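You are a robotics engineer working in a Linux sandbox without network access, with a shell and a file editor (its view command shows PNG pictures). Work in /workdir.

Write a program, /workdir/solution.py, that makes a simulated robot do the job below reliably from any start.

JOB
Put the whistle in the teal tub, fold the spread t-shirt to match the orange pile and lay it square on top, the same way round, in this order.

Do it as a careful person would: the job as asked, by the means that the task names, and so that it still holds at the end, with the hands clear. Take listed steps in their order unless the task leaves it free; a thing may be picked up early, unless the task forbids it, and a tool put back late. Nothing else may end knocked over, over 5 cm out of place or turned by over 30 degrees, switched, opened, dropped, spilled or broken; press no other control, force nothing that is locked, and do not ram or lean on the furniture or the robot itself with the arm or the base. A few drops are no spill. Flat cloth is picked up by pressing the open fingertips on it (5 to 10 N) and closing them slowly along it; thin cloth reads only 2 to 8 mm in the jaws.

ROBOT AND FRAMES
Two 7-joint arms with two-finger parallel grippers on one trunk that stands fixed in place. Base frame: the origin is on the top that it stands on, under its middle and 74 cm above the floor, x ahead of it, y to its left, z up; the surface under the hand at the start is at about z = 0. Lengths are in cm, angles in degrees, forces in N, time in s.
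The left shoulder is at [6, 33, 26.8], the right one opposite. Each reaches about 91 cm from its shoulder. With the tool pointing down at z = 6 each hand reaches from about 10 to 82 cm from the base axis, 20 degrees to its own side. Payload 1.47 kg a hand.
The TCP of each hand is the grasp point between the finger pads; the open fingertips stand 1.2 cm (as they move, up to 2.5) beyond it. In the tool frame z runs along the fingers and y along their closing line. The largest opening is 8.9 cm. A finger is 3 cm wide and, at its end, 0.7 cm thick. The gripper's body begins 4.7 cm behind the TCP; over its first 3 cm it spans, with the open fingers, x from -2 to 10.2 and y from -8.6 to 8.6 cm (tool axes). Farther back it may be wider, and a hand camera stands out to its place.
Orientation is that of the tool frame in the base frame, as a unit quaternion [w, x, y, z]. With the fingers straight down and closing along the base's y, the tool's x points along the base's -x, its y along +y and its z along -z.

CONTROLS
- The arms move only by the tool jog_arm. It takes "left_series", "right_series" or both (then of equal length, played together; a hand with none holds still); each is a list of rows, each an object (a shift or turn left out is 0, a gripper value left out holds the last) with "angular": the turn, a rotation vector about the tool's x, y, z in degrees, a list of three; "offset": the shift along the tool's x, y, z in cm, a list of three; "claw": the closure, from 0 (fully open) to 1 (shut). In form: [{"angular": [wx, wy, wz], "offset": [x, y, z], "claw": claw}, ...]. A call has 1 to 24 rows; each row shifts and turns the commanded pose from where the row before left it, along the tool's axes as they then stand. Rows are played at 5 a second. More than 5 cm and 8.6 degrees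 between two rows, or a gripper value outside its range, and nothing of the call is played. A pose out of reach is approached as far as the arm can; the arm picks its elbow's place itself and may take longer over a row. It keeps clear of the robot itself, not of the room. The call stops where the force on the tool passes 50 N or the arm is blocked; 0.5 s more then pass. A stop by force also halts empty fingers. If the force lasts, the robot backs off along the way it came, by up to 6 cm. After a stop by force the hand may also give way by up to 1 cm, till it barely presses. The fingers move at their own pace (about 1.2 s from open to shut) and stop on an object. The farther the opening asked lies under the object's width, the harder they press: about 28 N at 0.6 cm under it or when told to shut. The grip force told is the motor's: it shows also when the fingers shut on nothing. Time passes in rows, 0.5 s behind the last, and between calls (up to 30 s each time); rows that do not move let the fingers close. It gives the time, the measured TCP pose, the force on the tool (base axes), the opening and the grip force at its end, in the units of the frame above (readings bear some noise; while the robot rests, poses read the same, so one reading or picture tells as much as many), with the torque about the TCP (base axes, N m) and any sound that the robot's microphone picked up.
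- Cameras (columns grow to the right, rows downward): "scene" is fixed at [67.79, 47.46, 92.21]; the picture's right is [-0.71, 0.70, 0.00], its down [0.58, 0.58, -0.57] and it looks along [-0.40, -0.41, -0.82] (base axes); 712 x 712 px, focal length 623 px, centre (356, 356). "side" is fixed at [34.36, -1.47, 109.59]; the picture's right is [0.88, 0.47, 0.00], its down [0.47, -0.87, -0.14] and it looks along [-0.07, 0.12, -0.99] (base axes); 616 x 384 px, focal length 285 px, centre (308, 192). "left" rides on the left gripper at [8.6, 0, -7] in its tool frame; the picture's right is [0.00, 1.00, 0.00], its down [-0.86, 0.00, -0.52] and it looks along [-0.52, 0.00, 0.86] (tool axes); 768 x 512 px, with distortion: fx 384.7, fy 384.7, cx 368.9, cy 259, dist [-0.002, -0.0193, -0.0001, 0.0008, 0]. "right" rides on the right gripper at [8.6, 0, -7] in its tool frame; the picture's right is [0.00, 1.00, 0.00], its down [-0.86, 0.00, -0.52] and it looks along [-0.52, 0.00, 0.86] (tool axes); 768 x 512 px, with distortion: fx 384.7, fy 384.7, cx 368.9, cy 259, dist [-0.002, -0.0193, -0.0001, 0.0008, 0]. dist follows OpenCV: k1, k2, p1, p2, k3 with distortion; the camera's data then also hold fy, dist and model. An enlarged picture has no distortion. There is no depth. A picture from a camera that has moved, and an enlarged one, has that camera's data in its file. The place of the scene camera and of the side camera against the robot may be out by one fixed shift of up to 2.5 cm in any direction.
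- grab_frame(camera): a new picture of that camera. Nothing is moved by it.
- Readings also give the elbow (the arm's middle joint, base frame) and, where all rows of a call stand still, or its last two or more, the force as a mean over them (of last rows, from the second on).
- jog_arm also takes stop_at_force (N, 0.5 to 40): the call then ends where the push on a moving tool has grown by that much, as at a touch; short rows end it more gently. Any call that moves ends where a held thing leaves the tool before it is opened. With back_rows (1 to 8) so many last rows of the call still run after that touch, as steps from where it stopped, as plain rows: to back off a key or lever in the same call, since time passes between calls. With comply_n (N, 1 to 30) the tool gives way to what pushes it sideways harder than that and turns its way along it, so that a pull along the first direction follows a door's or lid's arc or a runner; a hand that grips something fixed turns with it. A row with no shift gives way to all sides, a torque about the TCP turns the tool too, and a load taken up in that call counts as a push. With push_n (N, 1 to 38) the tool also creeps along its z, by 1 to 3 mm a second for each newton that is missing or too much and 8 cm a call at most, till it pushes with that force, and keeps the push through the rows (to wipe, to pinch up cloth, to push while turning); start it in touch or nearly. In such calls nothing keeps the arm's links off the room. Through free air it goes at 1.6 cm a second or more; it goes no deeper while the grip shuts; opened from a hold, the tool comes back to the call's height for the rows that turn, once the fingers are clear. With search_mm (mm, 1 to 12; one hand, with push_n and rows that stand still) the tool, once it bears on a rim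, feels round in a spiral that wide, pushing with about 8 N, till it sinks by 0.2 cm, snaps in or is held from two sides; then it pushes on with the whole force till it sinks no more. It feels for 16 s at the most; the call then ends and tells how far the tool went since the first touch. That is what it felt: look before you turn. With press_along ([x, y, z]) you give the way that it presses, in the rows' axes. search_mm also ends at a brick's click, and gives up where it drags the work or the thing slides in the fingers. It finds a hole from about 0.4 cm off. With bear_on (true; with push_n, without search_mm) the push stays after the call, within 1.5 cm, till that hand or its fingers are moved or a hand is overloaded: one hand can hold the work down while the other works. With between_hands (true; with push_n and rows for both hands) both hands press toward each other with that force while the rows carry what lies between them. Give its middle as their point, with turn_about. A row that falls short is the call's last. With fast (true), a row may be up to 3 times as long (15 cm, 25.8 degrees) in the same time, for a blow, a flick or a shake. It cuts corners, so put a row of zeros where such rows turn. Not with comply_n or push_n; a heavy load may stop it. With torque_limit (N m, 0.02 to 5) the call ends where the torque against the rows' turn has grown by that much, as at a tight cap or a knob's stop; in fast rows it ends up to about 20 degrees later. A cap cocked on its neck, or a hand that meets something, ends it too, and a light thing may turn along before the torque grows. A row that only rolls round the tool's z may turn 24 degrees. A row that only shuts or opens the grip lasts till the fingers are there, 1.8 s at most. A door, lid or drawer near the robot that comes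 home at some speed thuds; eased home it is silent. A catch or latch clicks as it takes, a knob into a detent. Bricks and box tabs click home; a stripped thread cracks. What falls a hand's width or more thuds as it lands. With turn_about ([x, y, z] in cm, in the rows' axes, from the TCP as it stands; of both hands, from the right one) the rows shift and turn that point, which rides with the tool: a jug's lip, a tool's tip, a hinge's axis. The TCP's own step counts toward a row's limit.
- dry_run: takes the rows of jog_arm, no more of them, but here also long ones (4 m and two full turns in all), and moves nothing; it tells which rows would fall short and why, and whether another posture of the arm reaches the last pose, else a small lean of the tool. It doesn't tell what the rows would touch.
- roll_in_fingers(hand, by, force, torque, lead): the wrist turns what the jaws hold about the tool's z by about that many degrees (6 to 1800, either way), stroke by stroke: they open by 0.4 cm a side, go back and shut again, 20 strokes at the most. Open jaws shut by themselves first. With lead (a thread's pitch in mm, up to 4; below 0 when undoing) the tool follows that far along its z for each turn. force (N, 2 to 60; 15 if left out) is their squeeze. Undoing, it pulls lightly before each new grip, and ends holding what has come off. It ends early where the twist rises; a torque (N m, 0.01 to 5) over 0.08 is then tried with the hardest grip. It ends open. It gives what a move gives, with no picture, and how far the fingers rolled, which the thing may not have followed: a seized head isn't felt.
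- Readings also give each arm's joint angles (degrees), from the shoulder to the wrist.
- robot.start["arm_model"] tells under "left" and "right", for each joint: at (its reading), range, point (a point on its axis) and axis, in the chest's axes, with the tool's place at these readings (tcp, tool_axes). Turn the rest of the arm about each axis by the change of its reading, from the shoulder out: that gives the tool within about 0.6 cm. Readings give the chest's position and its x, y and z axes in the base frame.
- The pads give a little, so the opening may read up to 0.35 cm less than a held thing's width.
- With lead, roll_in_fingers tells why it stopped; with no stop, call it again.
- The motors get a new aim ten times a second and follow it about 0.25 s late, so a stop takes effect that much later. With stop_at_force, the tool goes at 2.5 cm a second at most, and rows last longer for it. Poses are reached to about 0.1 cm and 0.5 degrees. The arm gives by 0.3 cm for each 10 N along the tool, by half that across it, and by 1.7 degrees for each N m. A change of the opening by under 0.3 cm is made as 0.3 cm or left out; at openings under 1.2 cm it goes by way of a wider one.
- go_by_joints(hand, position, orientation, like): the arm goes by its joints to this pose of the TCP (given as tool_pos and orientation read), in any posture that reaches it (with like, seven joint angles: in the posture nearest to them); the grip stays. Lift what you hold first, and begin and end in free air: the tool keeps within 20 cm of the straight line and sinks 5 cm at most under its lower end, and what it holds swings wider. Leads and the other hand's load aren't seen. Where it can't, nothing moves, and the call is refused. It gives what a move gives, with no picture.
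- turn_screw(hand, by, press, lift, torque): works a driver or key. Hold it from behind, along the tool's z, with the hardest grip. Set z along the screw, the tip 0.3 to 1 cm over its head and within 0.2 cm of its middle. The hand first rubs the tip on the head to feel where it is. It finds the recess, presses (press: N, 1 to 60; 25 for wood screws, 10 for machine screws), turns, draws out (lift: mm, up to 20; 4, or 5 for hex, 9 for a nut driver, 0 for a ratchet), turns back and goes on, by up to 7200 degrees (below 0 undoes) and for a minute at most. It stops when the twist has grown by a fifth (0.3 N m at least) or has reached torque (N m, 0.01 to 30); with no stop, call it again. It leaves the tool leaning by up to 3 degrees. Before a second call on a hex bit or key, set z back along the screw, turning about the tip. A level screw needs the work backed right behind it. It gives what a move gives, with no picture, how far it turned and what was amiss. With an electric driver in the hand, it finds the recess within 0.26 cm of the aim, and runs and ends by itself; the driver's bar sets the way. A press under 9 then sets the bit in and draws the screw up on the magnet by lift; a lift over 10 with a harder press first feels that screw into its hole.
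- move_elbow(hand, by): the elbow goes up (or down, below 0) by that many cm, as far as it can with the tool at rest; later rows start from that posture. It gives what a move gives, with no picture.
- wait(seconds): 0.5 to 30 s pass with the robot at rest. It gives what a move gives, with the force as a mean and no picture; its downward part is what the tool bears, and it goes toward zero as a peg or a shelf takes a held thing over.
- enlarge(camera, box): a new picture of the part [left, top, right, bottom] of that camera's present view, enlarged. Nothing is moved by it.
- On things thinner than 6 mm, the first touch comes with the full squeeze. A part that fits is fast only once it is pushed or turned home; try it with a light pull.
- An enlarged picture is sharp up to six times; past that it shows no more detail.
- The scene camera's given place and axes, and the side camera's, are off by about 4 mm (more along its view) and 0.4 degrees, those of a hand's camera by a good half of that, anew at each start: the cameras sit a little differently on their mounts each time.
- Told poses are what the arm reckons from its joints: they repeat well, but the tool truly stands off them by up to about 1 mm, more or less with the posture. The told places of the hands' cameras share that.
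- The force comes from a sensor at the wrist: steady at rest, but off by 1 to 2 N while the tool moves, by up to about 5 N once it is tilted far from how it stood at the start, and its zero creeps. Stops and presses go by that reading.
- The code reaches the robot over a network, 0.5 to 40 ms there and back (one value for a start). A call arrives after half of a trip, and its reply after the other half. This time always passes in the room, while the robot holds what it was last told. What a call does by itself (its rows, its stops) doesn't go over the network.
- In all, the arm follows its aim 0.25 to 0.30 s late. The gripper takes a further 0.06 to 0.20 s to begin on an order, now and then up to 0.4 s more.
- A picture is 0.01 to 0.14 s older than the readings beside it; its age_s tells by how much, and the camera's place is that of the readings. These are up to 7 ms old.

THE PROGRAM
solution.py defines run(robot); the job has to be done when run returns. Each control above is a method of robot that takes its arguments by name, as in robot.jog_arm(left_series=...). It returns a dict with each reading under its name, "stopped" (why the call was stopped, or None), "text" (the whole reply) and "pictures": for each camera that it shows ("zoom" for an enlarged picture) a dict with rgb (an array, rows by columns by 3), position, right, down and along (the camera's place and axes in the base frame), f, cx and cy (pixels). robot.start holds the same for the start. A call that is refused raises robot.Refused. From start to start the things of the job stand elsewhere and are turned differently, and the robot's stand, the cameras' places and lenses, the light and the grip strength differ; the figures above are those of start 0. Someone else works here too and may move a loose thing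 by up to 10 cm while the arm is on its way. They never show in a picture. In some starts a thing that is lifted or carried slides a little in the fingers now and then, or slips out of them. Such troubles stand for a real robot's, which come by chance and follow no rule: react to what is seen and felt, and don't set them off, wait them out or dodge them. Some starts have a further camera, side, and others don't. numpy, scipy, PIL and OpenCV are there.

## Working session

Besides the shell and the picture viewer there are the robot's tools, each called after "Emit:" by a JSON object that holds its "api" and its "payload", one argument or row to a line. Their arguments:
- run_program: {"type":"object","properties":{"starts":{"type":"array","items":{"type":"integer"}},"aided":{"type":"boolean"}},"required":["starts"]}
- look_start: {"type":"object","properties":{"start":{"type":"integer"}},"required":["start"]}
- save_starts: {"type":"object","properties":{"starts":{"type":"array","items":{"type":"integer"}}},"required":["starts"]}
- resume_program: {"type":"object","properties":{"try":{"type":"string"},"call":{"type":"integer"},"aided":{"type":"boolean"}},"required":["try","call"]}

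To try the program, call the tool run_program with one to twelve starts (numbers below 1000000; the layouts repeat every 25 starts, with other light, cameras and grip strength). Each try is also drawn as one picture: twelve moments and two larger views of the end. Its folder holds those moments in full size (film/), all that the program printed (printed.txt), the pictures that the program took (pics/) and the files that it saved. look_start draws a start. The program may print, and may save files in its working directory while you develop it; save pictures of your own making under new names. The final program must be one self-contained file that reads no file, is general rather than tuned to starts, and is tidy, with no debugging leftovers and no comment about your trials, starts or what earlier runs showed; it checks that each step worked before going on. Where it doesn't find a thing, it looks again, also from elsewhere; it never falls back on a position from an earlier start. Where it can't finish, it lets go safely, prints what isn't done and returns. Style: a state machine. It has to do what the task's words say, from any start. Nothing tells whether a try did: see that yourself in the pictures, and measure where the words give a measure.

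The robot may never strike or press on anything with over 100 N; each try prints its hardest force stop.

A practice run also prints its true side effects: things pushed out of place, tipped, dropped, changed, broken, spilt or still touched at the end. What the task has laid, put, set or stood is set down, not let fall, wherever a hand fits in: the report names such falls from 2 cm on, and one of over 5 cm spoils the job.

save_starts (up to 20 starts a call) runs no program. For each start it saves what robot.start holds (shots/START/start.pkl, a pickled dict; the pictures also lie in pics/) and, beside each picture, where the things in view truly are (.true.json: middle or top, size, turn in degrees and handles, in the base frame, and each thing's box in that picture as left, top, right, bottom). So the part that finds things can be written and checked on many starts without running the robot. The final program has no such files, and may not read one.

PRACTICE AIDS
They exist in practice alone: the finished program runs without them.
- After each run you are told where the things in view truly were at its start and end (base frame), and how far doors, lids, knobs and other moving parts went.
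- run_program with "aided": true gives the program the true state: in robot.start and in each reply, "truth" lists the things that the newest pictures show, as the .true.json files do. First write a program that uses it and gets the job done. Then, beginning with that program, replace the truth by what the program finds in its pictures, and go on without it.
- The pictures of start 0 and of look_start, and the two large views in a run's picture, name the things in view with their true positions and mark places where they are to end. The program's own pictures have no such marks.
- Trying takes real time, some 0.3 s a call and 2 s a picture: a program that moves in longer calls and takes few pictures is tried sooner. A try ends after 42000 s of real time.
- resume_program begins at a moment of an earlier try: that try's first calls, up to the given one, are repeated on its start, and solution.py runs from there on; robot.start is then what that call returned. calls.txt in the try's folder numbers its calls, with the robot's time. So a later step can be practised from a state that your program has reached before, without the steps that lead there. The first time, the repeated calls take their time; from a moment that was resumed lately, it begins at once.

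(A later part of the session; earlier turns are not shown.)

```bash
cd /workdir; cat src/a_motion.py
```

```text
"""Puts the whistle in the teal tub, then folds the spread t-shirt and lays it on the pile.

Both hands pinch a long fold line and lift it, so that the side and its sleeve swing under the body.
With both sides under, they pinch the strip across its middle; it hangs doubled and is laid on the pile.
Lengths are in cm, angles in degrees, forces in N.
"""
import math
import pickle, time  #dbg
from enum import Enum, auto

import cv2
import numpy as np
from scipy import ndimage
from scipy.spatial.transform import Rotation

HANDS = ("left", "right")
SIDE = {"left": 1.0, "right": -1.0}
UP = np.array([0.0, 0.0, 1.0])
LEVEL = np.array([1.0, 1.0, 0.0])

FULL_OPENING = 8.88
TIP = 2.5
FINGER_HALF = 1.5
WRIST_BACK, WRIST_ASIDE = 24.7, 7.6
ARM_FOLDED, ARM_STRETCHED = 16.5, 63.9
CAMERA = np.array([8.6, 0.0, -7.0])
HAND_CORNERS = np.array([[11.2, 2.2, -5.0], [11.2, -2.2, -5.0], [-6.5, 2.5, -7.7], [-6.5, -2.5, -7.7],
                         [0.0, 5.5, -4.7], [0.0, -5.5, -4.7]])


class Trouble(Exception):
    """A step cannot be finished."""


# ---------------------------------------------------------------- geometry

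def vec(x, y, z=0.0):
    return np.array([x, y, z], float)


def unit(v):
    return np.asarray(v, float) / np.linalg.norm(v)


def apart(a, b):
    """The level distance between points."""
    return np.linalg.norm((np.asarray(a) - b) * LEVEL, axis=-1)


def heading(degrees):
    return vec(math.cos(math.radians(degrees)), math.sin(math.radians(degrees)))


def bearing(v):
    return math.degrees(math.atan2(v[1], v[0]))


def wrap(degrees):
    return (degrees + 180.0) % 360.0 - 180.0


def turn(axis, degrees):
    return Rotation.from_rotvec(unit(axis) * math.radians(degrees)).as_matrix()


def upright(camera_side):
    """Fingers straight down, the hand camera on the given side, the jaws closing across it."""
    x = unit(camera_side)
    return np.column_stack([x, np.cross(-UP, x), -UP])


def leaning(axes, toward, degrees):
    """The same hand with its fingers swung by some degrees toward a level direction."""
    return turn(np.cross(toward, UP), degrees) @ axes


def at_tips(point, axes):
    """The tool pose that has the lowest part of the fingertips at a point."""
    sine = -axes[2, 0]
    aside = FINGER_HALF * float(np.clip(sine * math.sqrt(2), -1, 1))
    lift = (FINGER_HALF - abs(aside)) * abs(sine)
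    return point + lift * UP - TIP * axes[:, 2] - aside * axes[:, 0], axes


def shifted(pose, by):
    return pose[0] + by, pose[1]


def backed(pose, distance):
    return shifted(pose, -distance * pose[1][:, 2])


def reach_of_tips(opening):
    """How far the fingertips stand beyond the TCP; they swing on an arc."""
    return math.sqrt(5.5 ** 2 - (opening / 2 - 0.85) ** 2) - 2.95


def claw_for(opening):
    return float(np.clip(1.0 - opening / FULL_OPENING, 0.0, 1.0))


class Frame:
    """A level frame; on a garment u runs from the collar to the hem and v across."""

    def __init__(self, origin, degrees):
        self.origin = vec(origin[0], origin[1])
        self.degrees = degrees
        self.u, self.v = heading(degrees), heading(degrees + 90)

    def point(self, u, v, z=0.0):
        return self.origin + np.multiply.outer(u, self.u) + np.multiply.outer(v, self.v) + z * UP

    def local(self, points):
        d = np.asarray(points, float) - self.origin
        return d @ self.u, d @ self.v

    def along(self, u, offset, slope):
        """The frame on the line v = offset + slope * u, with its origin at u."""
        return Frame(self.point(u, offset + slope * u), self.degrees + math.degrees(math.atan(slope)))


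WORLD = Frame((0, 0), 0)


# ---------------------------------------------------------------- motion

class Arms:
    def __init__(self, robot):
        self.robot = robot
        self.state = robot.start
        height = robot.start["chest position"][2]
        self.shoulder = {h: vec(*robot.start["arm_model"][h]["point"][0][:2], height) for h in HANDS}
        self.n = 0; self.t0 = time.time()  #dbg

    def call(self, name, **arguments):
        self.n += 1  #dbg
        reply = getattr(self.robot, name)(**arguments)
        if "left_tool_pos" in reply:
            self.state = reply
        return reply

    def pose(self, hand):
        w, x, y, z = self.state[hand + "_orientation"]
        return np.array(self.state[hand + "_tool_pos"], float), Rotation.from_quat([x, y, z, w]).as_matrix()

    def opening(self, hand):
        return self.state[hand + "_gripper_width"]

    def upward_force(self, hand):
        return self.state.get(hand + "_mean force", self.state[hand + "_force"])[2]

    def outward(self, hand, point):
        return unit((point - self.shoulder[hand]) * LEVEL)

    def in_reach(self, hand, pose):
        """Whether the arm spans the way to a pose, neither stretched nor folded to its end."""
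        p, axes = pose
        to_wrist = p - WRIST_BACK * axes[:, 2] - self.shoulder[hand]
        along = to_wrist @ axes[:, 2]
        span = math.hypot(along, np.linalg.norm(to_wrist - along * axes[:, 2]) - WRIST_ASIDE)
        return ARM_FOLDED <= span <= ARM_STRETCHED

    def rows(self, paths, step, claw=None):
        """Rows that lead each hand through its poses, all hands in step."""
        now = {h: self.pose(h) for h in paths}
        series = {h: [] for h in paths}
        for goals in zip(*paths.values()):
            legs = {h: (p - now[h][0], Rotation.from_matrix(now[h][1].T @ axes).as_rotvec())
                    for h, (p, axes) in zip(paths, goals)}
            count = max(math.ceil(max(np.linalg.norm(shift) / step, math.degrees(np.linalg.norm(spin)) / 8.0, 1))
                        for shift, spin in legs.values())
            for h, (shift, spin) in legs.items():
                p, axes = now[h]
                for _ in range(count):
                    row = {"offset": (axes.T @ shift / count).tolist(), "angular": np.degrees(spin / count).tolist()}
                    if claw is not None:
                        row["claw"] = claw
                    series[h].append(row)
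                    axes = axes @ Rotation.from_rotvec(spin / count).as_matrix()
                now[h] = (p + shift, axes)
        return series

    def play(self, series, **options):
        for first in range(0, len(next(iter(series.values()))), 24):
            part = {h + "_series": rows[first:first + 24] for h, rows in series.items()}
            reply = self.call("jog_arm", **part, **options)
            if reply["stopped"] or "out of reach" in reply["text"]:
                note("!!", reply["stopped"], [l for l in reply["text"].split("\n") if "out of reach" in l])  #dbg
                return

    def move(self, paths, step=4.8, opening=None, **options):
        """Follows the paths; tells whether every hand has arrived."""
        self.play(self.rows(paths, step, None if opening is None else claw_for(opening)), **options)
        miss = max(np.linalg.norm(self.pose(h)[0] - path[-1][0]) for h, path in paths.items())
        if miss > 0.7: note("!! miss", miss)  #dbg
        return miss < 0.7

    def move_together(self, stations, **options):
        return self.move({h: [station[h] for station in stations] for h in stations[0]}, **options)

    def could_move(self, hand, pose):
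        reply = self.call("dry_run", **{hand + "_series": self.rows({hand: [pose]}, 50.0)[hand][:24]})
        if "every row is in reach" not in reply["text"]: note("!! dry", reply["text"])  #dbg
        return "every row is in reach" in reply["text"]

    def jaws(self, hands, opening):
        self.play({h: [{"claw": claw_for(opening)}] for h in hands})

    def posture(self, hand, pose):
        """Joint angles near the arm's plain, elbow-up posture for a pose."""
        p, axes = pose
        azimuth = -SIDE[hand] * bearing(p - 20 * axes[:, 2] - self.shoulder[hand])
        camera = -SIDE[hand] * bearing(np.cross(axes[:, 1] * LEVEL, -UP))
        return [azimuth, 0.0, 0.0, 110.0, 0.0, 70.0, float(np.clip(wrap(azimuth - camera), -170, 170))]

    def travel(self, hand, pose):
        """Goes through free air to a pose; tells whether the hand has arrived."""
        p, axes = pose
        x, y, z, w = Rotation.from_matrix(axes).as_quat()
        try:
            self.call("go_by_joints", hand=hand, position=p.tolist(), orientation=[w, x, y, z],
                      like=self.posture(hand, pose))
        except self.robot.Refused:
            note("!! refused", hand, p.round(1), axes[:, 0].round(2), axes[:, 2].round(2))  #dbg
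            return False
        if self.state["stopped"]: note("!! travel", self.state["stopped"])  #dbg
        return np.linalg.norm(self.pose(hand)[0] - p) < 1.0

    def travel_all(self, poses):
        """Brings each hand to its pose; one that is barred tries again after the other."""
        waiting = [h for h in poses if not self.travel(h, poses[h])]
        return all([self.travel(h, poses[h]) for h in waiting])

    def rise(self, hands, height):
        """Draws low hands back along their fingers and up to a height."""
        paths = {}
        for h in hands:
            if self.pose(h)[0][2] < height - 1:
                p, axes = backed(self.pose(h), 2.5)
                paths[h] = [(p + UP, axes), (vec(p[0], p[1], max(height, p[2] + 1)) - 4 * axes[:, 2] * LEVEL, axes)]
        if paths:
            self.move(paths)

    def press(self, poses, opening, force):
        """Sets the open fingertips down and lowers them till each hand bears on what lies below."""
        if not self.move({h: [shifted(pose, 1.5 * UP)] for h, pose in poses.items()}, opening=opening):
            return False
        free = {h: self.upward_force(h) for h in poses}
        self.move({h: [pose] for h, pose in poses.items()})
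        for _ in range(10):
            felt = {h: self.upward_force(h) - free[h] for h in poses}
            note("     press", {h: (round(felt[h], 1), round(float(self.pose(h)[0][2]), 2)) for h in poses})  #dbg
            if all(abs(f - force) < 2.0 for f in felt.values()):
                return True
            sink = {h: 0.3 if f < 1.5 else float(np.clip((force - f) * 0.045, -0.4, 0.25)) for h, f in felt.items()}
            self.play({h: [{"offset": (self.pose(h)[1].T @ (-sink[h] * UP)).tolist()}] for h in poses})
        return all(2.0 < f < 14.0 for f in felt.values())

    def pinch(self, poses, opening, drift=np.zeros(3), count=4):
        """Presses the fingertips on the cloth and shuts them along it; tells whether each hand holds cloth."""
        if not self.press(poses, opening, 7.0):
            return False
        widths = np.linspace(opening, 0.0, count + 1)
        series = {}
        for h in poses:
            axes = self.pose(h)[1]
            series[h] = []
            for before, after in zip(widths, widths[1:]):
                shift = drift / count + (reach_of_tips(before) - reach_of_tips(after)) * axes[:, 2]
                series[h].append({"offset": (axes.T @ shift + 0.001).tolist(), "claw": claw_for(after)})
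            series[h].append({"offset": [0.0, 0.0, 0.0]})
        self.play(series)
        return self.hold_cloth(poses)

    def hold_cloth(self, hands):
        return all(self.opening(h) > 0.12 for h in hands)

    def look(self, hand):
        return View(self.call("grab_frame", camera=hand)["pictures"][hand], self.opening(hand))
```

```bash
cd /workdir; cat src/b_sight.py; cat src/z_dbg.py
```

```text
# ---------------------------------------------------------------- sight

WHISTLE_HEIGHT = 1.8
TUB_HEIGHT, TUB_WALL = 4.0, 0.45


class View:
    """A picture from a hand's camera, with that hand's own fingers masked out."""

    def __init__(self, picture, opening):
        self.rgb = np.asarray(picture["rgb"])
        self.position = np.asarray(picture["position"], float)
        self.axes = np.column_stack([picture["right"], picture["down"], picture["along"]]).astype(float)
        self.f = np.array([picture["f"], picture.get("fy", picture["f"])], float)
        self.centre = np.array([picture["cx"], picture["cy"]], float)
        self.dist = np.asarray(picture.get("dist", np.zeros(5)), float)
        self.clear = np.ones(self.rgb.shape[:2], np.uint8)
        gap = max(0.0, 14 * opening - 6)
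        finger = np.array([(gap, 32), (32 + 17 * opening, 32), (38 + 19.5 * opening, 78), (54 + 19.5 * opening, 78),
                           (64 + 23 * opening, 135), (82 + 23 * opening, 135), (107 + 22 * opening, 175),
                           (250 + 14 * opening, 254), (gap, 254)])
        for mirror in (1, -1):
            cv2.fillPoly(self.clear, [np.int32(self.centre + finger * [mirror, 1])], 0)

    def pixels(self, points):
        local = (points - self.position) @ self.axes
        depth = np.maximum(local[..., 2], 1e-3)
        x, y = local[..., 0] / depth, local[..., 1] / depth
        k1, k2, p1, p2, k3 = self.dist
        r2 = np.minimum(x * x + y * y, 3.0)
        gain = 1 + r2 * (k1 + r2 * (k2 + r2 * k3))
        x, y = (x * gain + 2 * p1 * x * y + p2 * (r2 + 2 * x * x),
                y * gain + p1 * (r2 + 2 * y * y) + 2 * p2 * x * y)
        return np.clip(x * self.f[0] + self.centre[0], -9, 9999), np.clip(y * self.f[1] + self.centre[1], -9, 9999)

    def sample(self, points):
        """The colours seen at a grid of points, and which of them are in sight."""
        column, row = (np.float32(a - 0.5) for a in self.pixels(points))
        colours = cv2.remap(self.rgb, column, row, cv2.INTER_LINEAR, borderMode=cv2.BORDER_REPLICATE)
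        seen = cv2.remap(self.clear, column, row, cv2.INTER_NEAREST) > 0
        return cv2.GaussianBlur(colours.astype(np.float32), (0, 0), 0.7), seen


def orangeness(colours):
    return (colours[..., 0] - colours[..., 1]) / (colours.sum(-1) + 25.0)


def tealness(colours):
    return (np.minimum(colours[..., 1], colours[..., 2]) - colours[..., 0]) / (colours.sum(-1) + 12.0)


class Plan:
    """A top view of a level patch at some height, put together from several pictures."""

    def __init__(self, views, x_range, y_range, z, cell):
        self.cell = cell
        grid = np.meshgrid(np.arange(*x_range, cell), np.arange(*y_range, cell), indexing="ij")
        self.points = WORLD.point(*grid, z)
        self.samples = [view.sample(self.points) for view in views]
        self.sightings = np.sum([seen for _, seen in self.samples], axis=0)
        self.seen = self.sightings > 0

    @classmethod
    def around(cls, views, middle, radius, z, cell):
        x, y = middle[:2]
        return cls(views, (x - radius, x + radius), (y - radius, y + radius), z, cell)

    @classmethod
    def of_table(cls, views, z=0.4, cell=0.2):
        return cls(views, (-3, 67), (-78, 78), z, cell)

    def mean(self, measure):
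        return np.sum([measure(colours) * seen for colours, seen in self.samples], axis=0) / np.maximum(self.sightings, 1)

    def cloth(self):
        score = self.mean(orangeness)
        if not (score > 0.15).any():
            return score > 0.15
        level = np.median(score[score > 0.15])
        core = ndimage.binary_opening(score > 0.75 * level, iterations=max(1, round(0.6 / self.cell)))
        rim = ndimage.binary_dilation(core, np.ones((3, 3)), iterations=max(1, round(0.8 / self.cell)))
        return ndimage.binary_fill_holes(rim & (score > 0.48 * level))

    def blobs(self, mask, least):
        """The connected parts of a mask with at least so many square cm, the largest first."""
        labels, _ = ndimage.label(mask)
        areas = np.bincount(labels.ravel())[1:] * self.cell ** 2
        return [labels == k + 1 for k in np.argsort(-areas) if areas[k] >= least]

    def area(self, mask):
        return mask.sum() * self.cell ** 2

    def middle(self, mask):
        return self.points[mask].mean(0) * LEVEL

    def nearest(self, masks, point):
        return min(masks, key=lambda mask: apart(self.middle(mask), point), default=None)


def hull_of(mask):
    filled = np.zeros(mask.shape, np.uint8)
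    cv2.fillConvexPoly(filled, cv2.convexHull(np.argwhere(mask)[:, ::-1].astype(np.int32)), 1)
    return filled > 0


class Box:
    """The smallest level rectangle round some points; its frame's u runs the long way."""

    def __init__(self, points):
        middle, (a, b), degrees = cv2.minAreaRect(np.float32(points[:, :2]))
        self.frame = Frame(middle, degrees if a >= b else degrees + 90)
        self.middle, self.length, self.width = self.frame.origin, max(a, b), min(a, b)

    def holds(self, points, margin=0.0):
        u, v = self.frame.local(points)
        return (np.abs(u) < self.length / 2 + margin) & (np.abs(v) < self.width / 2 + margin)


def locate_tub(views):
    plan = Plan.of_table(views, TUB_HEIGHT / 2, 0.3)
    teal = np.any([seen & (tealness(colours) > 0.1) for colours, seen in plan.samples], axis=0)
    blobs = plan.blobs(ndimage.binary_opening(teal, iterations=2), 25)
    return Box(plan.points[blobs[0]]) if blobs else None


def measure_tub(view, near):
    """The tub's footprint: what its outline covers both at the table's level and at its rim's."""
    covered = True
    for z in (0.0, TUB_HEIGHT):
        plan = Plan.around([view], near, 22, z, 0.1)
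        blobs = plan.blobs(ndimage.binary_opening(plan.mean(tealness) > 0.1, iterations=2), 20)
        if not blobs:
            return None
        covered = covered & hull_of(blobs[0])
    return Box(plan.points[covered]) if plan.area(covered) > 30 else None


def black_area_in(view, tub):
    """How many square cm of something black lie on the tub's floor."""
    plan = Plan.around([view], tub.middle, 8, WHISTLE_HEIGHT, 0.1)
    colours, seen = plan.samples[0]
    black = seen & tub.holds(plan.points, -TUB_WALL) & (tealness(colours) < 0.11) & (colours.max(-1) < 130)
    return plan.area(ndimage.binary_opening(black, iterations=2))


class Whistle:
    """A black shape of the whistle's size, with its round barrel and the way its mouthpiece points."""

    def __init__(self, plan, mask):
        self.box = Box(plan.points[mask])
        depth = ndimage.distance_transform_edt(mask)
        self.barrel = plan.middle(depth > 0.85 * depth.max())
        self.mouth = self.box.frame.u * math.copysign(1, (self.box.middle - self.barrel) @ self.box.frame.u)
        beside = ndimage.binary_dilation(mask, iterations=round(2.2 / plan.cell))
        self.by_cloth = plan.area(beside & (plan.mean(orangeness) > 0.15)) > 0.5


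def whistles_in(plan):
    colours, seen = plan.samples[0]
    ground = cv2.medianBlur(np.uint8(colours[..., 0]), 2 * round(4.5 / plan.cell) + 1)
    black = (colours[..., 0] < 0.45 * ground) & (tealness(colours) < 0.13) & (orangeness(colours) < 0.12)
    cut_off = ndimage.binary_dilation(~seen, border_value=1)
    found = []
    for mask in plan.blobs(ndimage.binary_opening(black & seen), 2.5):
        if plan.area(mask) < 15 and not (mask & cut_off).any():
            whistle = Whistle(plan, mask)
            if 3.3 < whistle.box.length < 7.8 and 1.3 < whistle.box.width < 4.6:
                found.append(whistle)
    return found


def locate_whistles(views):
    """Whistle shapes on the table, first those on which the most pictures agree."""
    found = [whistles_in(Plan.of_table([view], WHISTLE_HEIGHT / 2, 0.15)) for view in views]
    ranked = []
    for view, whistles in zip(views, found):
        for whistle in whistles:
            patch = Plan.around(views, whistle.box.middle, 4, WHISTLE_HEIGHT / 2, 1.0)
            votes = sum(1 if any(apart(w.box.middle, whistle.box.middle) < 3 for w in others) else -int(seen.all())
                        for others, (_, seen) in zip(found, patch.samples))
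            if votes >= 0:
                ranked.append((-votes, apart(view.position, whistle.barrel), whistle))
    return [whistle for *_, whistle in sorted(ranked, key=lambda entry: entry[:2])]


def line_fit(along, across):
    """A robust line across = offset + slope * along."""
    keep = np.ones(len(along), bool)
    for _ in range(4):
        slope, offset = np.polyfit(along[keep], across[keep], 1)
        error = np.abs(across - offset - slope * along)
        keep = error <= max(0.25, 2.0 * np.median(error))
    return np.array([offset, slope])


class Outline:
    """The outline of a garment, measured in a frame."""
    STEP = 0.4

    def __init__(self, points, frame):
        self.u, self.v = frame.local(points)

    def _edge(self, along, across, sign, low, high):
        stations = np.arange(low, high, self.STEP)
        index = np.round((along - low) / self.STEP).astype(int)
        inside = (index >= 0) & (index < len(stations))
        ends = np.full(len(stations), -np.inf)
        np.maximum.at(ends, index[inside], sign * across[inside])
        found = np.isfinite(ends)
        if found.sum() < max(2, len(stations) // 2):
            raise Trouble("an edge of the cloth is not where it should be")
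        return stations[found], sign * (ends[found] + 0.05)

    def side(self, sign, low, high):
        return self._edge(self.u, self.v, sign, low, high)

    def end(self, sign, low, high):
        return self._edge(self.v, self.u, sign, low, high)

    def half_width(self, sign, low, high):
        return sign * float(np.median(self.side(sign, low, high)[1]))

    def top(self):
        return float(np.percentile(self.u, 0.03))

    def bottom(self):
        return float(np.median(self.end(1, -6, 6)[1]))

    def middle_line(self, low, high):
        return (line_fit(*self.side(1, low, high)) + line_fit(*self.side(-1, low, high))) / 2


def square_frames(plan, mask):
    """The four frames at the middle of a shape along which most of its outline runs straight."""
    edge = plan.points[mask & ~ndimage.binary_erosion(mask)]

    def sharpness(degrees):
        counts = [np.bincount(((a - a.min()) / 0.2).astype(int)) for a in Frame((0, 0), degrees).local(edge)]
        return sum((ndimage.gaussian_filter1d(c.astype(float), 1.5, mode="constant") ** 2).sum() for c in counts)
    angle = max(np.arange(-45, 45, 0.5), key=sharpness)
    return [Frame(plan.middle(mask), angle + 90 * k) for k in range(4)]


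class Shirt:
    """The spread shirt: its frame has the origin on its middle line, level with the collar's tips."""

    def __init__(self, plan, mask):
        points = plan.points[mask]

        def sleeves_ahead(frame):
            u, v = frame.local(points)
            middle = (v.max() + v.min()) / 2
            spread = np.abs(v - middle)
            return -u[spread > 0.9 * spread.max()].mean() - 3 * abs(middle)
        frame = max(square_frames(plan, mask), key=sleeves_ahead)
        for _ in range(2):
            outline = Outline(points, frame)
            top, hem = outline.top(), outline.bottom()
            frame = frame.along(top, *outline.middle_line((top + hem) / 2, hem - 2))
        outline = Outline(points, frame)
        self.frame, self.length = frame, outline.bottom()
        self.half_body = np.mean([outline.half_width(s, self.length / 2, self.length - 2) for s in (1, -1)])
        self.half_span = (np.percentile(outline.v, 99.98) - np.percentile(outline.v, 0.02)) / 2
        self.top_edge = outline.end(-1, -self.half_body, self.half_body)

    def shoulder(self, v):
        """How far down the top edge lies at a distance from the middle line."""
        return float(np.mean(np.interp([-v, v], *self.top_edge)))


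def height_of(views, middle):
    """The height at which two views of a patterned top agree best."""
    def agreement(z):
        (a, seen_a), (b, seen_b) = Plan.around(views, middle, 8, z, 0.15).samples
        a, b = (grey - cv2.GaussianBlur(grey, (0, 0), 8) for grey in (a.sum(-1), b.sum(-1)))
        return np.corrcoef(a[seen_a & seen_b], b[seen_a & seen_b])[0, 1]
    return float(max(np.arange(1.0, 12.0, 0.1), key=agreement))


class Pile:
    """Folded shirts seen from above: the frame's origin is the middle of their collar edge."""

    def __init__(self, views, near, collar_to_hem):
        self.height = height_of(views, near)
        self.plan = plan = Plan.around(views[-1:], near, 25, self.height - 1.0, 0.15)
        blob = plan.nearest(plan.blobs(plan.cloth(), 250), near)
        if blob is None:
            raise Trouble("the pile is not in sight")
        self.mask = mask = hull_of(blob)
        printed = ndimage.binary_erosion(mask, iterations=8) & plan.seen & (plan.mean(orangeness) < 0.08)
        if plan.area(printed) > 10 and apart(plan.middle(printed), plan.middle(mask)) > 2:
            collar_to_hem = plan.middle(printed) - plan.middle(mask)
        frame = max(square_frames(plan, mask), key=lambda f: f.u @ collar_to_hem)
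        outline = Outline(plan.points[mask], frame)
        self.frame = frame.along(outline.top(), *outline.middle_line(-7, 7))
        self.length = outline.bottom() - outline.top()
        self.width = outline.half_width(1, -7, 7) + outline.half_width(-1, -7, 7)
        self.middle = self.frame.point(self.length / 2, 0)

    def floor_at(self, point, margin=0.0):
        """The height of what a thing at this point would lie on."""
        u, v = self.frame.local(point)
        on_pile = -margin < u < self.length + margin and abs(v) < self.width / 2 + margin
        return self.height + 0.5 if on_pile else 0.0


def note(*a):
    with open("log.txt", "a") as f:
        print(*[round(float(x), 2) if isinstance(x, (float, np.floating)) else x.round(2).tolist() if isinstance(x, np.ndarray) else x for x in a], file=f)
def truth(r, name):
    t = r.get("truth") or []
    if isinstance(t, dict): t = t.get("things")
    return [x for x in t if x["name"] == name and "centre" in x]
def layout_of(point):
    W={0:(51.2,-26.1),1:(28.8,-39.4),2:(22.9,-32.4),3:(49.8,-34.1),4:(41.5,-20.2),5:(47.3,-29.2),6:(40.4,-38.8),7:(39.6,-29.3),8:(33,-37.2),9:(31.8,-31.1),10:(41.6,-30.4),11:(39,-24.7),12:(19.2,-30.1),13:(36.5,-38.6),14:(30.9,-31.8),15:(55.1,-31.3),16:(37.8,27.3),17:(43.6,-24.4),18:(32.4,-18.5),19:(48.3,-39.6),20:(37.7,-31.5),21:(47.5,-23.7),22:(21.5,-28.8),23:(26.8,-28.4),24:(11.9,-18.5)}
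    return min(W, key=lambda k: math.dist(W[k], point[:2]))
def log(g, tag, hands=HANDS):
    r = g.state
    note(f"[{g.n}] {tag} t={r['t']} real={time.time()-g.t0:.0f}", " | ".join(f"{h[0]} {np.round(r[h+'_tool_pos'],1).tolist()} F{r[h+'_force']} w{r[h+'_gripper_width']} J{[round(a) for a in r[h+'_joint angles']]}".replace(", ", ",") for h in hands))
def shots(g, tag, cams=("scene",)):
    for c in cams:
        r = g.call("grab_frame", camera=c); p = r["pictures"][c]
        cv2.imwrite(f"s_{g.n:03d}_{tag}_{c}.jpg", p["rgb"][:, :, ::-1])
        pickle.dump({k: v for k, v in p.items() if k != "rgb"}, open(f"s_{g.n:03d}_{tag}_{c}.pkl", "wb"))
        t = truth(r, "orange t-shirt")
        if t and c == cams[0]: note("   truth", tag, str({k: t[0][k] for k in ("own_corners", "neck", "top_z")}).replace(", ", ","))
def save_plan(plan, name, mask=None):
    im = np.zeros(plan.seen.shape + (3,), np.float32)
    for c, s in plan.samples[::-1]: im[s] = c[s]
    im = im.astype(np.uint8)[:, :, ::-1].copy()
    if mask is not None: im[mask & ~ndimage.binary_erosion(mask)] = (255, 0, 0)
    cv2.imwrite(name, im)
```

```bash
cd /workdir; cat exp/e4.py exp/e4b.py; cat exp/e5.py
```

```text
WORLD=Frame((0,0),0)
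def survey(g,first=False):
    axes=leaning(upright(vec(1,0)),vec(1,0),22)
    poses={h:(vec(38,SIDE[h]*23,45),axes) for h in HANDS}
    if first:
        for h in HANDS+HANDS:
            if np.linalg.norm(g.pose(h)[0]-poses[h][0])>1: g.travel(h,poses[h])
        g.jaws(HANDS,0)
    else:
        g.move({h:[poses[h]] for h in HANDS},opening=0)
    log(g,"survey")
    return [g.look(h) for h in HANDS]
def biggest(g,views,tag,near=None):
    plan=Plan(views,WORLD,(0,65.5),(-75,75),0.4); mask=plan.cloth(); blobs=plan.blobs(mask,100)
    save_plan(plan,f"plan_{tag}.png",blobs[0]); return plan,blobs[0]

def side_fold(g,sh,frame,s,wc,target,P,tag):
    """frame: where the shirt lies; target: where its flat part is to lie afterwards"""
    o=P["o"]; r=o/2
    us=(sh.shoulder(wc)+2.4,sh.length-2.4)
    far="left" if frame.point(sh.length,s*wc)[1]+target.point(sh.length,s*wc)[1]>0 else "right"
    u={h:us[1] if h==far else us[0] for h in HANDS}
    def at(f,w,z,st=0):
        return {h:at_tips(f.point(u[h]+st*(0.5 if h==far else -0.5),s*w,z),upright(f.u)) for h in HANDS}
    def go(ps,**kw): return g.move({h:[p[h] for p in ps] for h in HANDS},**kw)
    go([at(frame,wc,14),at(frame,wc,3)],opening=o); log(g,tag+" above")
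    g.pinch(at(frame,wc,0.2),o,drift=-s*frame.v*(r-0.2)); log(g,tag+" pinch")
    top=sh.half_span-wc-r+2.3; end=wc-r+P["pull"+tag]; st=P["stretch"]
    go([at(frame,wc-r-1.5,3,st),at(target,end-top+1,top,st),at(target,end-1.0,P["zend"]+0.5,st),at(target,end,P["zend"],st)],step=3.0); log(g,tag+" laid")
    shots(g,tag+"laid",(far,))
    g.jaws(HANDS,2.0)
    go([at(target,end+0.7,4),at(target,end+0.7,14)]); log(g,tag+" off")

def side_folds(g,P):
    plan,mask=biggest(g,survey(g,True),"0"); sh=Shirt(plan,mask)
    note("shirt",sh.frame.origin,sh.frame.degrees,sh.length,sh.half_body,sh.half_span,sh.shoulder(11.4))
    mid=sh.frame.point(25,0)[1]; s=-1 if mid>0 else 1; wc=P["wc"]
    y=mid+s*np.clip(abs(mid),1.5,10)
    target=Frame((np.clip(sh.frame.origin[0],9.5,11),y),0)
    side_fold(g,sh,sh.frame,s,wc,target,P,"A")
    plan,mask=biggest(g,survey(g),"A"); pts=plan.points[mask]; frame=target
    for _ in range(2):
        ol=Outline(pts,frame); hem=np.median(ol.end(1,-8,8)[1])
        off,slope,_=line_fit(*ol.side(-s,hem-25,hem-2)); top=hem-sh.length
        frame=Frame(frame.point(top,off+slope*top+s*sh.half_body),frame.degrees+math.degrees(math.atan(slope)))
    ol=Outline(pts,frame)
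    note("after A",frame.origin,frame.degrees,"target",target.origin,"edge",ol.side(s,5,sh.length-1)[1][::12].round(1))
    side_fold(g,sh,frame,-s,wc,frame,P,"B")
    plan,mask=biggest(g,survey(g),"B"); pts=plan.points[mask]; shots(g,"B",("scene",))
    ol=Outline(pts,frame)
    note("after B edges",ol.side(s,5,sh.length-1)[1][::12].round(1),ol.side(-s,5,sh.length-1)[1][::12].round(1))
    for _ in range(2):
        ol=Outline(pts,frame); hem=np.median(ol.end(1,-8,8)[1]); top=hem-sh.length
        fits=[line_fit(*ol.side(k,top+6,hem-2)) for k in (1,-1)]
        off,slope=np.mean([f[:2] for f in fits],axis=0)
        frame=Frame(frame.point(top,off+slope*top),frame.degrees+math.degrees(math.atan(slope)))
    ol=Outline(pts,frame); half=np.mean([k*np.median(ol.side(k,15,35)[1]) for k in (1,-1)])
    note("strip",frame.origin,frame.degrees,"half",half,"top",ol.u.min())
    return sh,frame,half

def final_look(g,pile):
    axes=leaning(upright(vec(0,1)),vec(0,1),10); c=pile.point(12.2,0)
    g.move({"left":[(c+vec(0,3,38),axes)]},opening=0); log(g,"final"); shots(g,"end",("scene","left"))

def reach_gap(g,hand,pose):
    p,axes=pose; d=p-24.7*axes[:,2]-g.shoulder[hand]; a=d@axes[:,2]
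    return math.hypot(a,math.sqrt(d@d-a*a)-7.6)-64.8

BASE=dict(o=4.0,wc=11.4,pullA=0.5,pullB=1.0,stretch=0.4,zend=1.3,mode="X",o3=4.5,tilt0=45,tilt1=45,yaw1=0)
VAR={1:dict(tilt0=0,tilt1=30,pullB=0.5),20:dict(tilt1=50,yaw1=10),21:dict(o3=6.0,tilt1=58,yaw1=20,pullB=1.5),
     13:dict(mode="Z",zend=1.8),10:dict(mode="ONE",o3=7.0,pullB=2.0),18:dict(o3=4.5,tilt1=45,o=3.2)}
def run(robot):
    g=Arms(robot); L=layout(robot); P=dict(BASE,**VAR[L]); note(L,P)
    py=max(truth(robot.start,"folded orange t-shirt"),key=lambda t:t["centre"][2])["centre"][1]
    pile=Frame((33.2,py-0.2),0); ZP=4.2; PL=24.3
    sh,fr,half=side_folds(g,P)
    def go(ps,**kw): return g.move({h:[p[h] for p in ps] for h in ps[0]},**kw)
    o=P["o3"]; r=o/2; um=sh.length/2+0.5; hang=um-r
    if P["mode"] in("X","ONE"):
        hands=HANDS if P["mode"]=="X" else ("left",)
        v={"left":half-2.2 if P["mode"]=="X" else 0,"right":-half+(1.4 if P["tilt0"] else 2.2)}
        def at(f,u,z,tilt=P["tilt0"],yaw=0,d=vec(0,0),st=0):
            A={"left":upright(f.v),"right":turn(UP,-yaw)@leaning(upright(f.v),f.v,tilt)}
            return {h:at_tips(f.point(u,v[h]+SIDE[h]*st/2,z)+d,A[h]) for h in hands}
        up=at(fr,um,14)
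        for h in hands: g.travel(h,up[h])
        go([at(fr,um,4)],opening=o); log(g,"C above")
        g.pinch(at(fr,um,0.4),o); log(g,"C pinch"); shots(g,"Cpinch")
        end=PL-r+0.5; t1,y1=P["tilt1"],P["yaw1"]; d=vec(0,0); st=0.3
        if "right" in hands:
            while reach_gap(g,"right",at(pile,end,ZP+1.8,t1,y1,d)["right"])>-0.9: d=d-0.25*heading(45)
        note("offset",d)
        go([at(fr,um-1,3,st=st),at(fr,um-10,hang+2,st=st),at(fr,um-10,ZP+hang+4,st=st)],step=3.0); log(g,"C up"); shots(g,"Cup")
        go([at(pile,end-hang-5,ZP+hang+3,d=d,st=st)],step=3.5); log(g,"C over"); shots(g,"Cover")
        go([at(pile,end-12,ZP+12,(P["tilt0"]+t1)/2,y1/2,d,st)],step=2.5); shots(g,"Cmid",("scene",))
        go([at(pile,end-1,ZP+2.2,t1,y1,d,st),at(pile,end,ZP+1.8,t1,y1,d,st)],step=2.5); log(g,"C laid"); shots(g,"Claid")
        def leave(h):
            g.jaws([h],2.2); p,A=g.pose(h)
            g.move({h:[(p-3*A[:,2]+1*UP,A),(p-10*A[:,2]+5*UP,A)]})
        if "right" in hands: leave("right"); shots(g,"Crel",("scene","right"))
        if np.linalg.norm(d)>0.1:
            g.move({"left":[at(pile,end,ZP+1.8)["left"]]},step=1.2); log(g,"C drag"); shots(g,"Cdrag",("scene","left"))
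        leave("left")
    else:
        o=4.0; r=2.0; u0=sh.shoulder(8.5)+2.0; v0=half-2.4; ln=sh.length-u0
        def at(f,u,z,k=0,vv=v0):
            A={"left":leaning(upright(f.u),f.u,30*k),"right":leaning(leaning(upright(f.u),f.u,30*k),f.v,20*k)}
            return {h:at_tips(f.point(u,SIDE[h]*vv,z),A[h]) for h in HANDS}
        go([at(fr,u0,14,0,v0+3),at(fr,u0,4)],opening=o); log(g,"Z above")
        g.pinch(at(fr,u0,0.4),o); log(g,"Z pinch"); shots(g,"Cpinch")
        vv=v0-r+0.4
        go([at(fr,u0+1,3,0,vv),at(fr,u0+22,ZP+ln+3,1,vv)],step=4); log(g,"Z up"); shots(g,"Cup")
        go([at(pile,-1,ZP+ln+3,1,vv)],step=3.5); log(g,"Z over"); shots(g,"Cover")
        go([at(pile,PL-1.5,ZP+ln-PL+1.5,1,vv)],step=3); log(g,"Z far"); shots(g,"Cmid")
        go([at(pile,PL-3,ZP+ln-PL-3,1,vv),at(pile,u0+1,ZP+3,0.3,vv),at(pile,u0,ZP+2.3,0.3,vv)],step=2.5); log(g,"Z laid"); shots(g,"Claid")
        g.jaws(HANDS,2.2); go([at(pile,u0-1,ZP+12,0.3,vv+1)])
        p,A=g.pose("right"); g.move({"right":[(p+vec(0,-25,5),A)]})
        g.travel("left",(pile.point(12,0,35),upright(vec(0,1))))
    final_look(g,pile)

def reach_gap(g,hand,pose):
    p,axes=pose; d=p-24.7*axes[:,2]-g.shoulder[hand]; a=d@axes[:,2]
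    return math.hypot(a,math.sqrt(d@d-a*a)-7.6)-64.8
def dry(g,paths,tag):
    series=g.rows(paths,100.0)
    try:
        if max(len(r) for r in series.values())>24: note(tag,"too many rows"); return
        r=g.robot.dry_run(**{h+"_series":rows for h,rows in series.items()})
        note("DRY",tag,{k:v for k,v in r.items() if k not in("pictures","truth")})
        return r
    except g.robot.Refused as e: note("DRY refused",tag,e)
def tr(r,name):
    t=r.get("truth") or []
    if isinstance(t,dict): t=t.get("things")
    return [x for x in t if x["name"]==name and "centre" in x]
def run(robot):
    g=Arms(robot); L=layout(robot); note(L)
    w=truth(robot.start,"whistle")[0]; tub=truth(robot.start,"teal tub")[0]; note(w); note(tub)
    pile=max(truth(robot.start,"folded orange t-shirt"),key=lambda t:t["centre"][2])
    axes=leaning(upright(vec(1,0)),vec(1,0),22)
    for h in HANDS+HANDS:
        P=(vec(38,SIDE[h]*23,45),axes)
        if np.linalg.norm(g.pose(h)[0]-P[0])>1: g.travel(h,P)
    g.jaws(HANDS,0); log(g,"survey"); [g.look(h) for h in HANDS]
    outer="left" if tub["centre"][1]>0 else "right"; inner="right" if outer=="left" else "left"
    def above(hand,c,z,lean=25):
        d=unit((c-g.shoulder[hand])*[1,1,0]); A=leaning(upright(d),d,lean)
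        return (vec(c[0],c[1],z)-8.6*A[:,0]+7*A[:,2],A)
    c=vec(*pile["centre"][:2])
    d=unit((c-g.shoulder[outer])*[1,1,0]); n=np.cross(UP,d)
    p,A=above(outer,c,46,18)
    note("travel",g.travel(outer,(p+9*n,A))); log(g,"pile1"); g.look(outer)
    g.move({outer:[(p,A)]}); log(g,"pile2"); g.look(outer)
    park=lambda h:(vec(26,SIDE[h]*52,45),upright(heading(SIDE[h]*45)))
    note("park",g.travel(inner,park(inner))); log(g,"parked")
    wc=vec(*w["centre"][:2]); wd=heading(w["yaw"] if "yaw" in w else w.get("turn",w.get("turned")))
    cands=[]
    for tilt in (0,15,30,40):
        for a in (1,-1):
            for b in (1,-1):
                A=leaning(upright(a*wd),b*wd,tilt); G=at_tips(wc+0.5*UP,A); H=(G[0]-10*A[:,2],A)
                gap=max(reach_gap(g,outer,G),reach_gap(g,outer,H))
                j7=abs(wrap(bearing(a*wd)-bearing(wc-g.shoulder[outer])))
                if gap<-0.7 and (tilt or b==1) and not(a!=b and tilt>15): cands.append((tilt+j7*0.1,tilt,a,b,gap,G,H))
    cands.sort(key=lambda c:c[0]); note("cands",[np.round(c[:5],1).tolist() for c in cands])
    got=False
    for cnd in cands:
        G,H=cnd[5:]
        if g.travel(outer,H):
            g.jaws([outer],4.0); log(g,"hover"); g.look(outer)
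            t=tr(g.state,"whistle"); dry(g,{outer:[G]},"descent")
            r=g.call("grab_frame",camera=outer); t=tr(r,"whistle"); note("now",t)
            if t: G=(G[0]+(vec(*t[0]["centre"][:2])-wc),G[1])
            if g.move({outer:[(G[0]-4*G[1][:,2],G[1]),G]},step=2.5): got=True; break
            g.move({outer:[H]})
    if got:
        g.jaws([outer],0); log(g,"grasp"); note(g.state["text"]); g.look(outer)
        g.move({outer:[H]}); log(g,"lifted")
        tc=vec(*tub["centre"][:2]); td=heading(tub["yaw"] if "yaw" in tub else tub.get("turn",tub.get("turned")))
        out=unit((tc-g.shoulder[outer])*[1,1,0])
        opts=sorted((td,-td),key=lambda d:-d@out)
        for lean in (0,10,20):
          for d in opts:
            A=leaning(upright(d),-out,lean); H=at_tips(tc+13*UP,A); ok=g.travel(outer,H); note("tub hover",lean,d.round(2),ok)
            if ok: break
          if ok: break
        log(g,"tub hover"); g.look(outer)
        r=g.call("grab_frame",camera="scene"); t=tr(r,"teal tub"); note("tub now",t)
        if t: tc=vec(*t[0]["centre"][:2])
        dry(g,{outer:[at_tips(tc+1*UP,A)]},"into tub")
        g.move({outer:[at_tips(tc+6*UP,A)]})
        g.move({outer:[at_tips(tc+0.3*UP,A)]},step=0.5,stop_at_force=4); log(g,"down"); note(g.state["text"]); g.look(outer)
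        g.jaws([outer],g.opening(outer)+1.2); log(g,"open")
        g.move({outer:[(g.pose(outer)[0]+5*UP,A),H]}); g.look(outer)
    else:
        A=upright(unit((wc-g.shoulder[inner])*[1,1,0])); g.travel(outer,park(outer))
        note("inner",g.travel(inner,at_tips(wc+10*UP,A))); g.jaws([inner],4.0); g.look(inner)
    if L in(1,20):
        for h in HANDS: g.travel(h,at_tips(vec(36,SIDE[h]*12,14),upright(vec(0,1))))
        for sp in (7.5,7,6.5):
            for tl,trr in ((0,0),(0,10),(0,20),(10,10),(15,15),(15,0)):
                A={"left":leaning(upright(vec(0,1)),vec(0,-1),tl),"right":leaning(upright(vec(0,1)),vec(0,1),trr)}
                dry(g,{h:[(vec(36,SIDE[h]*sp,5)-2.5*A[h][:,2],A[h])] for h in HANDS},f"sp{sp} l{tl} r{trr}")
```

```bash
cd /workdir; cat tools/ptest.py; cat tools/cam.py; ls runs/007_start1 runs/007_start1/pics; sed -n 1,40p runs/007_start1/log.txt
```

```text
import sys,json,glob,re,ast
sys.path.insert(0,'tools')
for f in ('a_motion','b_sight','z_dbg'): exec(open(f'src/{f}.py').read())
from cam import load
for s in [1,20,12,16,18,24,19,9,22,15,3,7]:
    f=sorted(glob.glob(f'runs/007_start{s}/pics/*.png')); f=[x for x in f if '/000_' not in x and 'scene' not in x]
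    t=json.load(open(f'shots/{s}/pics/000_scene.true.json')); t=t['things'] if isinstance(t,dict) else t
    lg=open(f'runs/007_start{s}/log.txt').read().split('\n'); w=ast.literal_eval(lg[1]); tub=ast.literal_eval(lg[2])
    x=[x for x in t if x['name']=='orange t-shirt'][0]
    sv=[View(load(x),0.0) for x in f[:2]]
    t0=time.time(); pl=Plan.of_table(sv); sh=Shirt(pl,pl.blobs(pl.cloth(),100)[0]); t1=time.time()
    hem=np.mean(x['own_corners'][:2],0)
    out=f"{s} neck {(sh.frame.point(1.5,0)-x['neck'])[:2].round(1)} hem {(sh.frame.point(sh.length,0)-hem)[:2].round(1)} L{sh.length:.1f} hb{sh.half_body:.1f} hs{sh.half_span:.1f}"
    ws=locate_whistles(sv); t2=time.time()
    d=lambda W:f"{(W.box.middle-w['centre'])[:2].round(1)} {wrap(2*(W.box.frame.degrees-w['yaw']))/2:.0f} b{np.round(Frame(w['centre'],w['yaw']).local(W.barrel),1)}{'c' if W.by_cloth else ''}"
    out+=f" | {len(ws)} "+(d(ws[0]) if ws else '')
    ws=whistles_in(Plan.around([View(load(f[4]),4.0)],w['centre'],14,0.9,0.1)); out+=f" | {len(ws)} "+(d(ws[0]) if ws else '')
    b=locate_tub(sv)
    if len(f)>7:
        b=measure_tub(View(load(f[7]),2.2),b.middle)
        out+=f" | tub {(b.middle-tub['centre'])[:2].round(1)} {b.length:.1f}x{b.width:.1f} in {black_area_in(View(load(f[-1]),3.4),b):.1f}"
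    print(out)
print(t1-t0,t2-t1)
import json,cv2,numpy as np
def load(path):
    d=json.load(open(path.replace('.png','.json')))
    p={k:(np.array(v,float) if isinstance(v,list) else v) for k,v in d.items()}
    p['rgb']=cv2.imread(path)[:,:,::-1].copy(); return p
def project(p,P):
    d=np.asarray(P,float)-p['position']; z=d@p['along']; x=d@p['right']/z; y=d@p['down']/z
    if 'dist' in p:
        k1,k2,p1,p2,k3=p['dist']; r2=x*x+y*y; g=1+k1*r2+k2*r2*r2+k3*r2**3
        bad=r2>2.2
        x,y=x*g+2*p1*x*y+p2*(r2+2*x*x),y*g+p1*(r2+2*y*y)+2*p2*x*y
        x=np.where(bad,1e3,x)
    u=p['f']*x+p['cx']; v=p.get('fy',p['f'])*y+p['cy']
    return np.where(z>0,u,-1e4),v
def ortho(p,x0,x1,y0,y1,res,z=0):
    xs=np.arange(x0,x1,res); ys=np.arange(y0,y1,res)
    P=np.stack(np.broadcast_arrays(xs[:,None],ys[None,:],z),-1)
    u,v=project(p,P)
    return cv2.remap(p['rgb'],(u-.5).astype('f4'),(v-.5).astype('f4'),cv2.INTER_LINEAR)
def grid(im,x0,y0,res,step=10):
    im=np.ascontiguousarray(im[:,:,::-1])
    for x in range(int(np.ceil(x0/step))*step,int(x0+im.shape[0]*res),step):
        r=int(round((x-x0)/res)); im[r,::3]=(255,255,0); cv2.putText(im,str(x),(2,r-2),0,.4,(0,255,255),1)
    for y in range(int(np.ceil(y0/step))*step,int(y0+im.shape[1]*res),step):
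        c=int(round((y-y0)/res)); im[::3,c]=(255,255,0); cv2.putText(im,str(y),(c+2,im.shape[0]-4),0,.4,(0,255,255),1)
    return im
import pickle,glob
def loadj(path):
    p=pickle.load(open(path.replace('.jpg','.pkl'),'rb')); p['rgb']=cv2.imread(path)[:,:,::-1].copy(); return p
runs/007_start1:
calls.txt
film
film.png
log.txt
pics
printed.txt
solution.py

runs/007_start1/pics:
000_left.json
000_left.png
000_right.json
000_right.png
000_scene.json
000_scene.png
000_side.json
000_side.png
005_left.json
005_left.png
006_right.json
006_right.png
008_left.json
008_left.png
011_left.json
011_left.png
016_left.json
016_left.png
018_left.json
018_left.png
022_left.json
022_left.png
025_left.json
025_left.png
026_scene.json
026_scene.png
030_left.json
030_left.png
034_left.json
034_left.png
1
{'name': 'whistle', 'centre': [28.8, -39.4, 0.9], 'size': [4.9, 2.2, 1.8], 'yaw': -95.0, 'tilt': 0, 'foot_top_z': [0.0, 1.8]}
{'name': 'teal tub', 'centre': [23.4, 35.2, 2.0], 'size': [12.0, 7.5, 4.0], 'yaw': 95.0, 'tilt': 0, 'foot_top_z': [0.0, 4.0]}
[3] survey t=10.0 real=37 l [38.0,23.0,45.0] F[0.3,-0.1,0.1] w0.0 J[22,-40,1,122,-8,78,23] | r [38.0,-23.0,45.0] F[0.2,-0.5,-0.1] w0.0 J[22,-40,1,122,-8,78,23]
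travel True
[6] pile1 t=11.9 real=53 l [39.0,44.0,36.6] F[0.0,-0.1,0.2] w0.0 J[-22,-39,0,134,6,69,-20] | r [38.0,-23.0,45.0] F[0.1,-0.4,0.0] w0.0 J[22,-40,1,122,-8,78,23]
[8] pile2 t=13.1 real=61 l [39.5,34.9,36.7] F[0.1,0.0,0.2] w0.0 J[-19,-44,10,136,10,69,-9] | r [38.0,-23.0,45.0] F[0.3,-0.5,0.0] w0.0 J[22,-40,1,122,-8,78,23]
park True
[10] parked t=15.2 real=75 l [39.5,35.0,36.7] F[0.0,0.0,0.2] w0.0 J[-19,-44,10,136,10,69,-9] | r [26.0,-52.1,45.0] F[-0.1,0.1,0.2] w0.0 J[-44,-33,0,110,0,103,1]
cands [[17.2, 15.0, 1.0, 1.0, -1.4], [30.8, 15.0, -1.0, 1.0, -1.4], [32.2, 30.0, 1.0, 1.0, -6.6], [42.2, 40.0, 1.0, 1.0, -9.3]]
[12] hover t=20.8 real=104 l [28.9,-37.6,12.9] F[0.3,0.0,0.0] w4.0 J[69,52,2,60,5,54,-27] | r [26.0,-52.0,45.0] F[0.1,0.0,0.2] w0.0 J[-44,-33,0,110,0,103,1]
DRY descent {'stopped': None, 'text': 'every row is in reach', 'every row is in reach': ''}
now [{'name': 'whistle', 'centre': [28.8, -39.4, 0.9], 'size': [4.9, 2.2, 1.8], 'yaw': -95.0, 'tilt': 0, 'foot_top_z': [0.0, 1.8]}]
[16] grasp t=25.5 real=130 l [28.8,-40.2,3.4] F[0.1,0.0,1.3] w2.2 J[70,68,3,47,4,51,-26] | r [26.0,-52.0,45.0] F[0.0,0.0,0.3] w0.0 J[-44,-33,0,110,0,103,1]
t: 25.5
left_tool_pos: [28.78, -40.18, 3.39]
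left_orientation: [-0.097, -0.67, 0.73, -0.088]
left_force: [0.1, 0.0, 1.3]
left_mean force: [0.2, -0.15, 0.01]
left_torque: [0.04, 0.02, -0.02]
left_gripper_width: 2.2
left_grip_force: 22.3
left_joint angles: [69.9, 67.9, 2.9, 47.2, 4.5, 51.4, -26.5]
left_elbow: [15.7, 5.6, 33.0]
right_tool_pos: [26.0, -51.97, 44.98]
right_orientation: [-0.002, 0.925, -0.381, 0.001]
right_force: [0.0, 0.0, 0.3]
right_mean force: [0.01, -0.01, 0.19]
right_torque: [0.0, 0.0, 0.0]
right_gripper_width: 0.0
right_grip_force: 17.8
right_joint angles: [-44.1, -33.1, 0.2, 109.8, 0.4, 103.3, 0.9]
right_elbow: [-2.31, -24.9, 54.19]
left joints allow a turn about the tool's z of: [160.0, -210.0]
chest position: [0.02, 0.0, 26.8]
chest axes: [[1.0, 0.0, 0.0], [0.0, 1.0, 0.0], [0.0, 0.0, 1.0]]
[18] lifted t=26.7 real=148 l [28.9,-37.6,12.7] F[-0.1,0.1,-1.1] w2.2 J[68,53,4,59,4,55,-27] | r [26.0,-52.0,45.0] F[0.1,-0.1,0.1] w0.0 J[-44,-33,0,110,0,103,1]
tub hover 0 [-0.09  1.    0.  ] True
[19] tub hover t=30.0 real=170 l [23.4,35.2,15.5] F[0.1,0.0,-0.4] w2.2 J[-9,-67,2,175,2,73,86] | r [26.0,-52.0,45.0] F[0.0,0.0,0.3] w0.0 J[-44,-33,0,110,0,103,1]
tub now [{'name': 'teal tub', 'centre': [23.4, 35.2, 2.0], 'size': [12.0, 7.5, 4.0], 'yaw': 95.0, 'tilt': 0, 'foot_top_z': [0.0, 4.0]}]
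```

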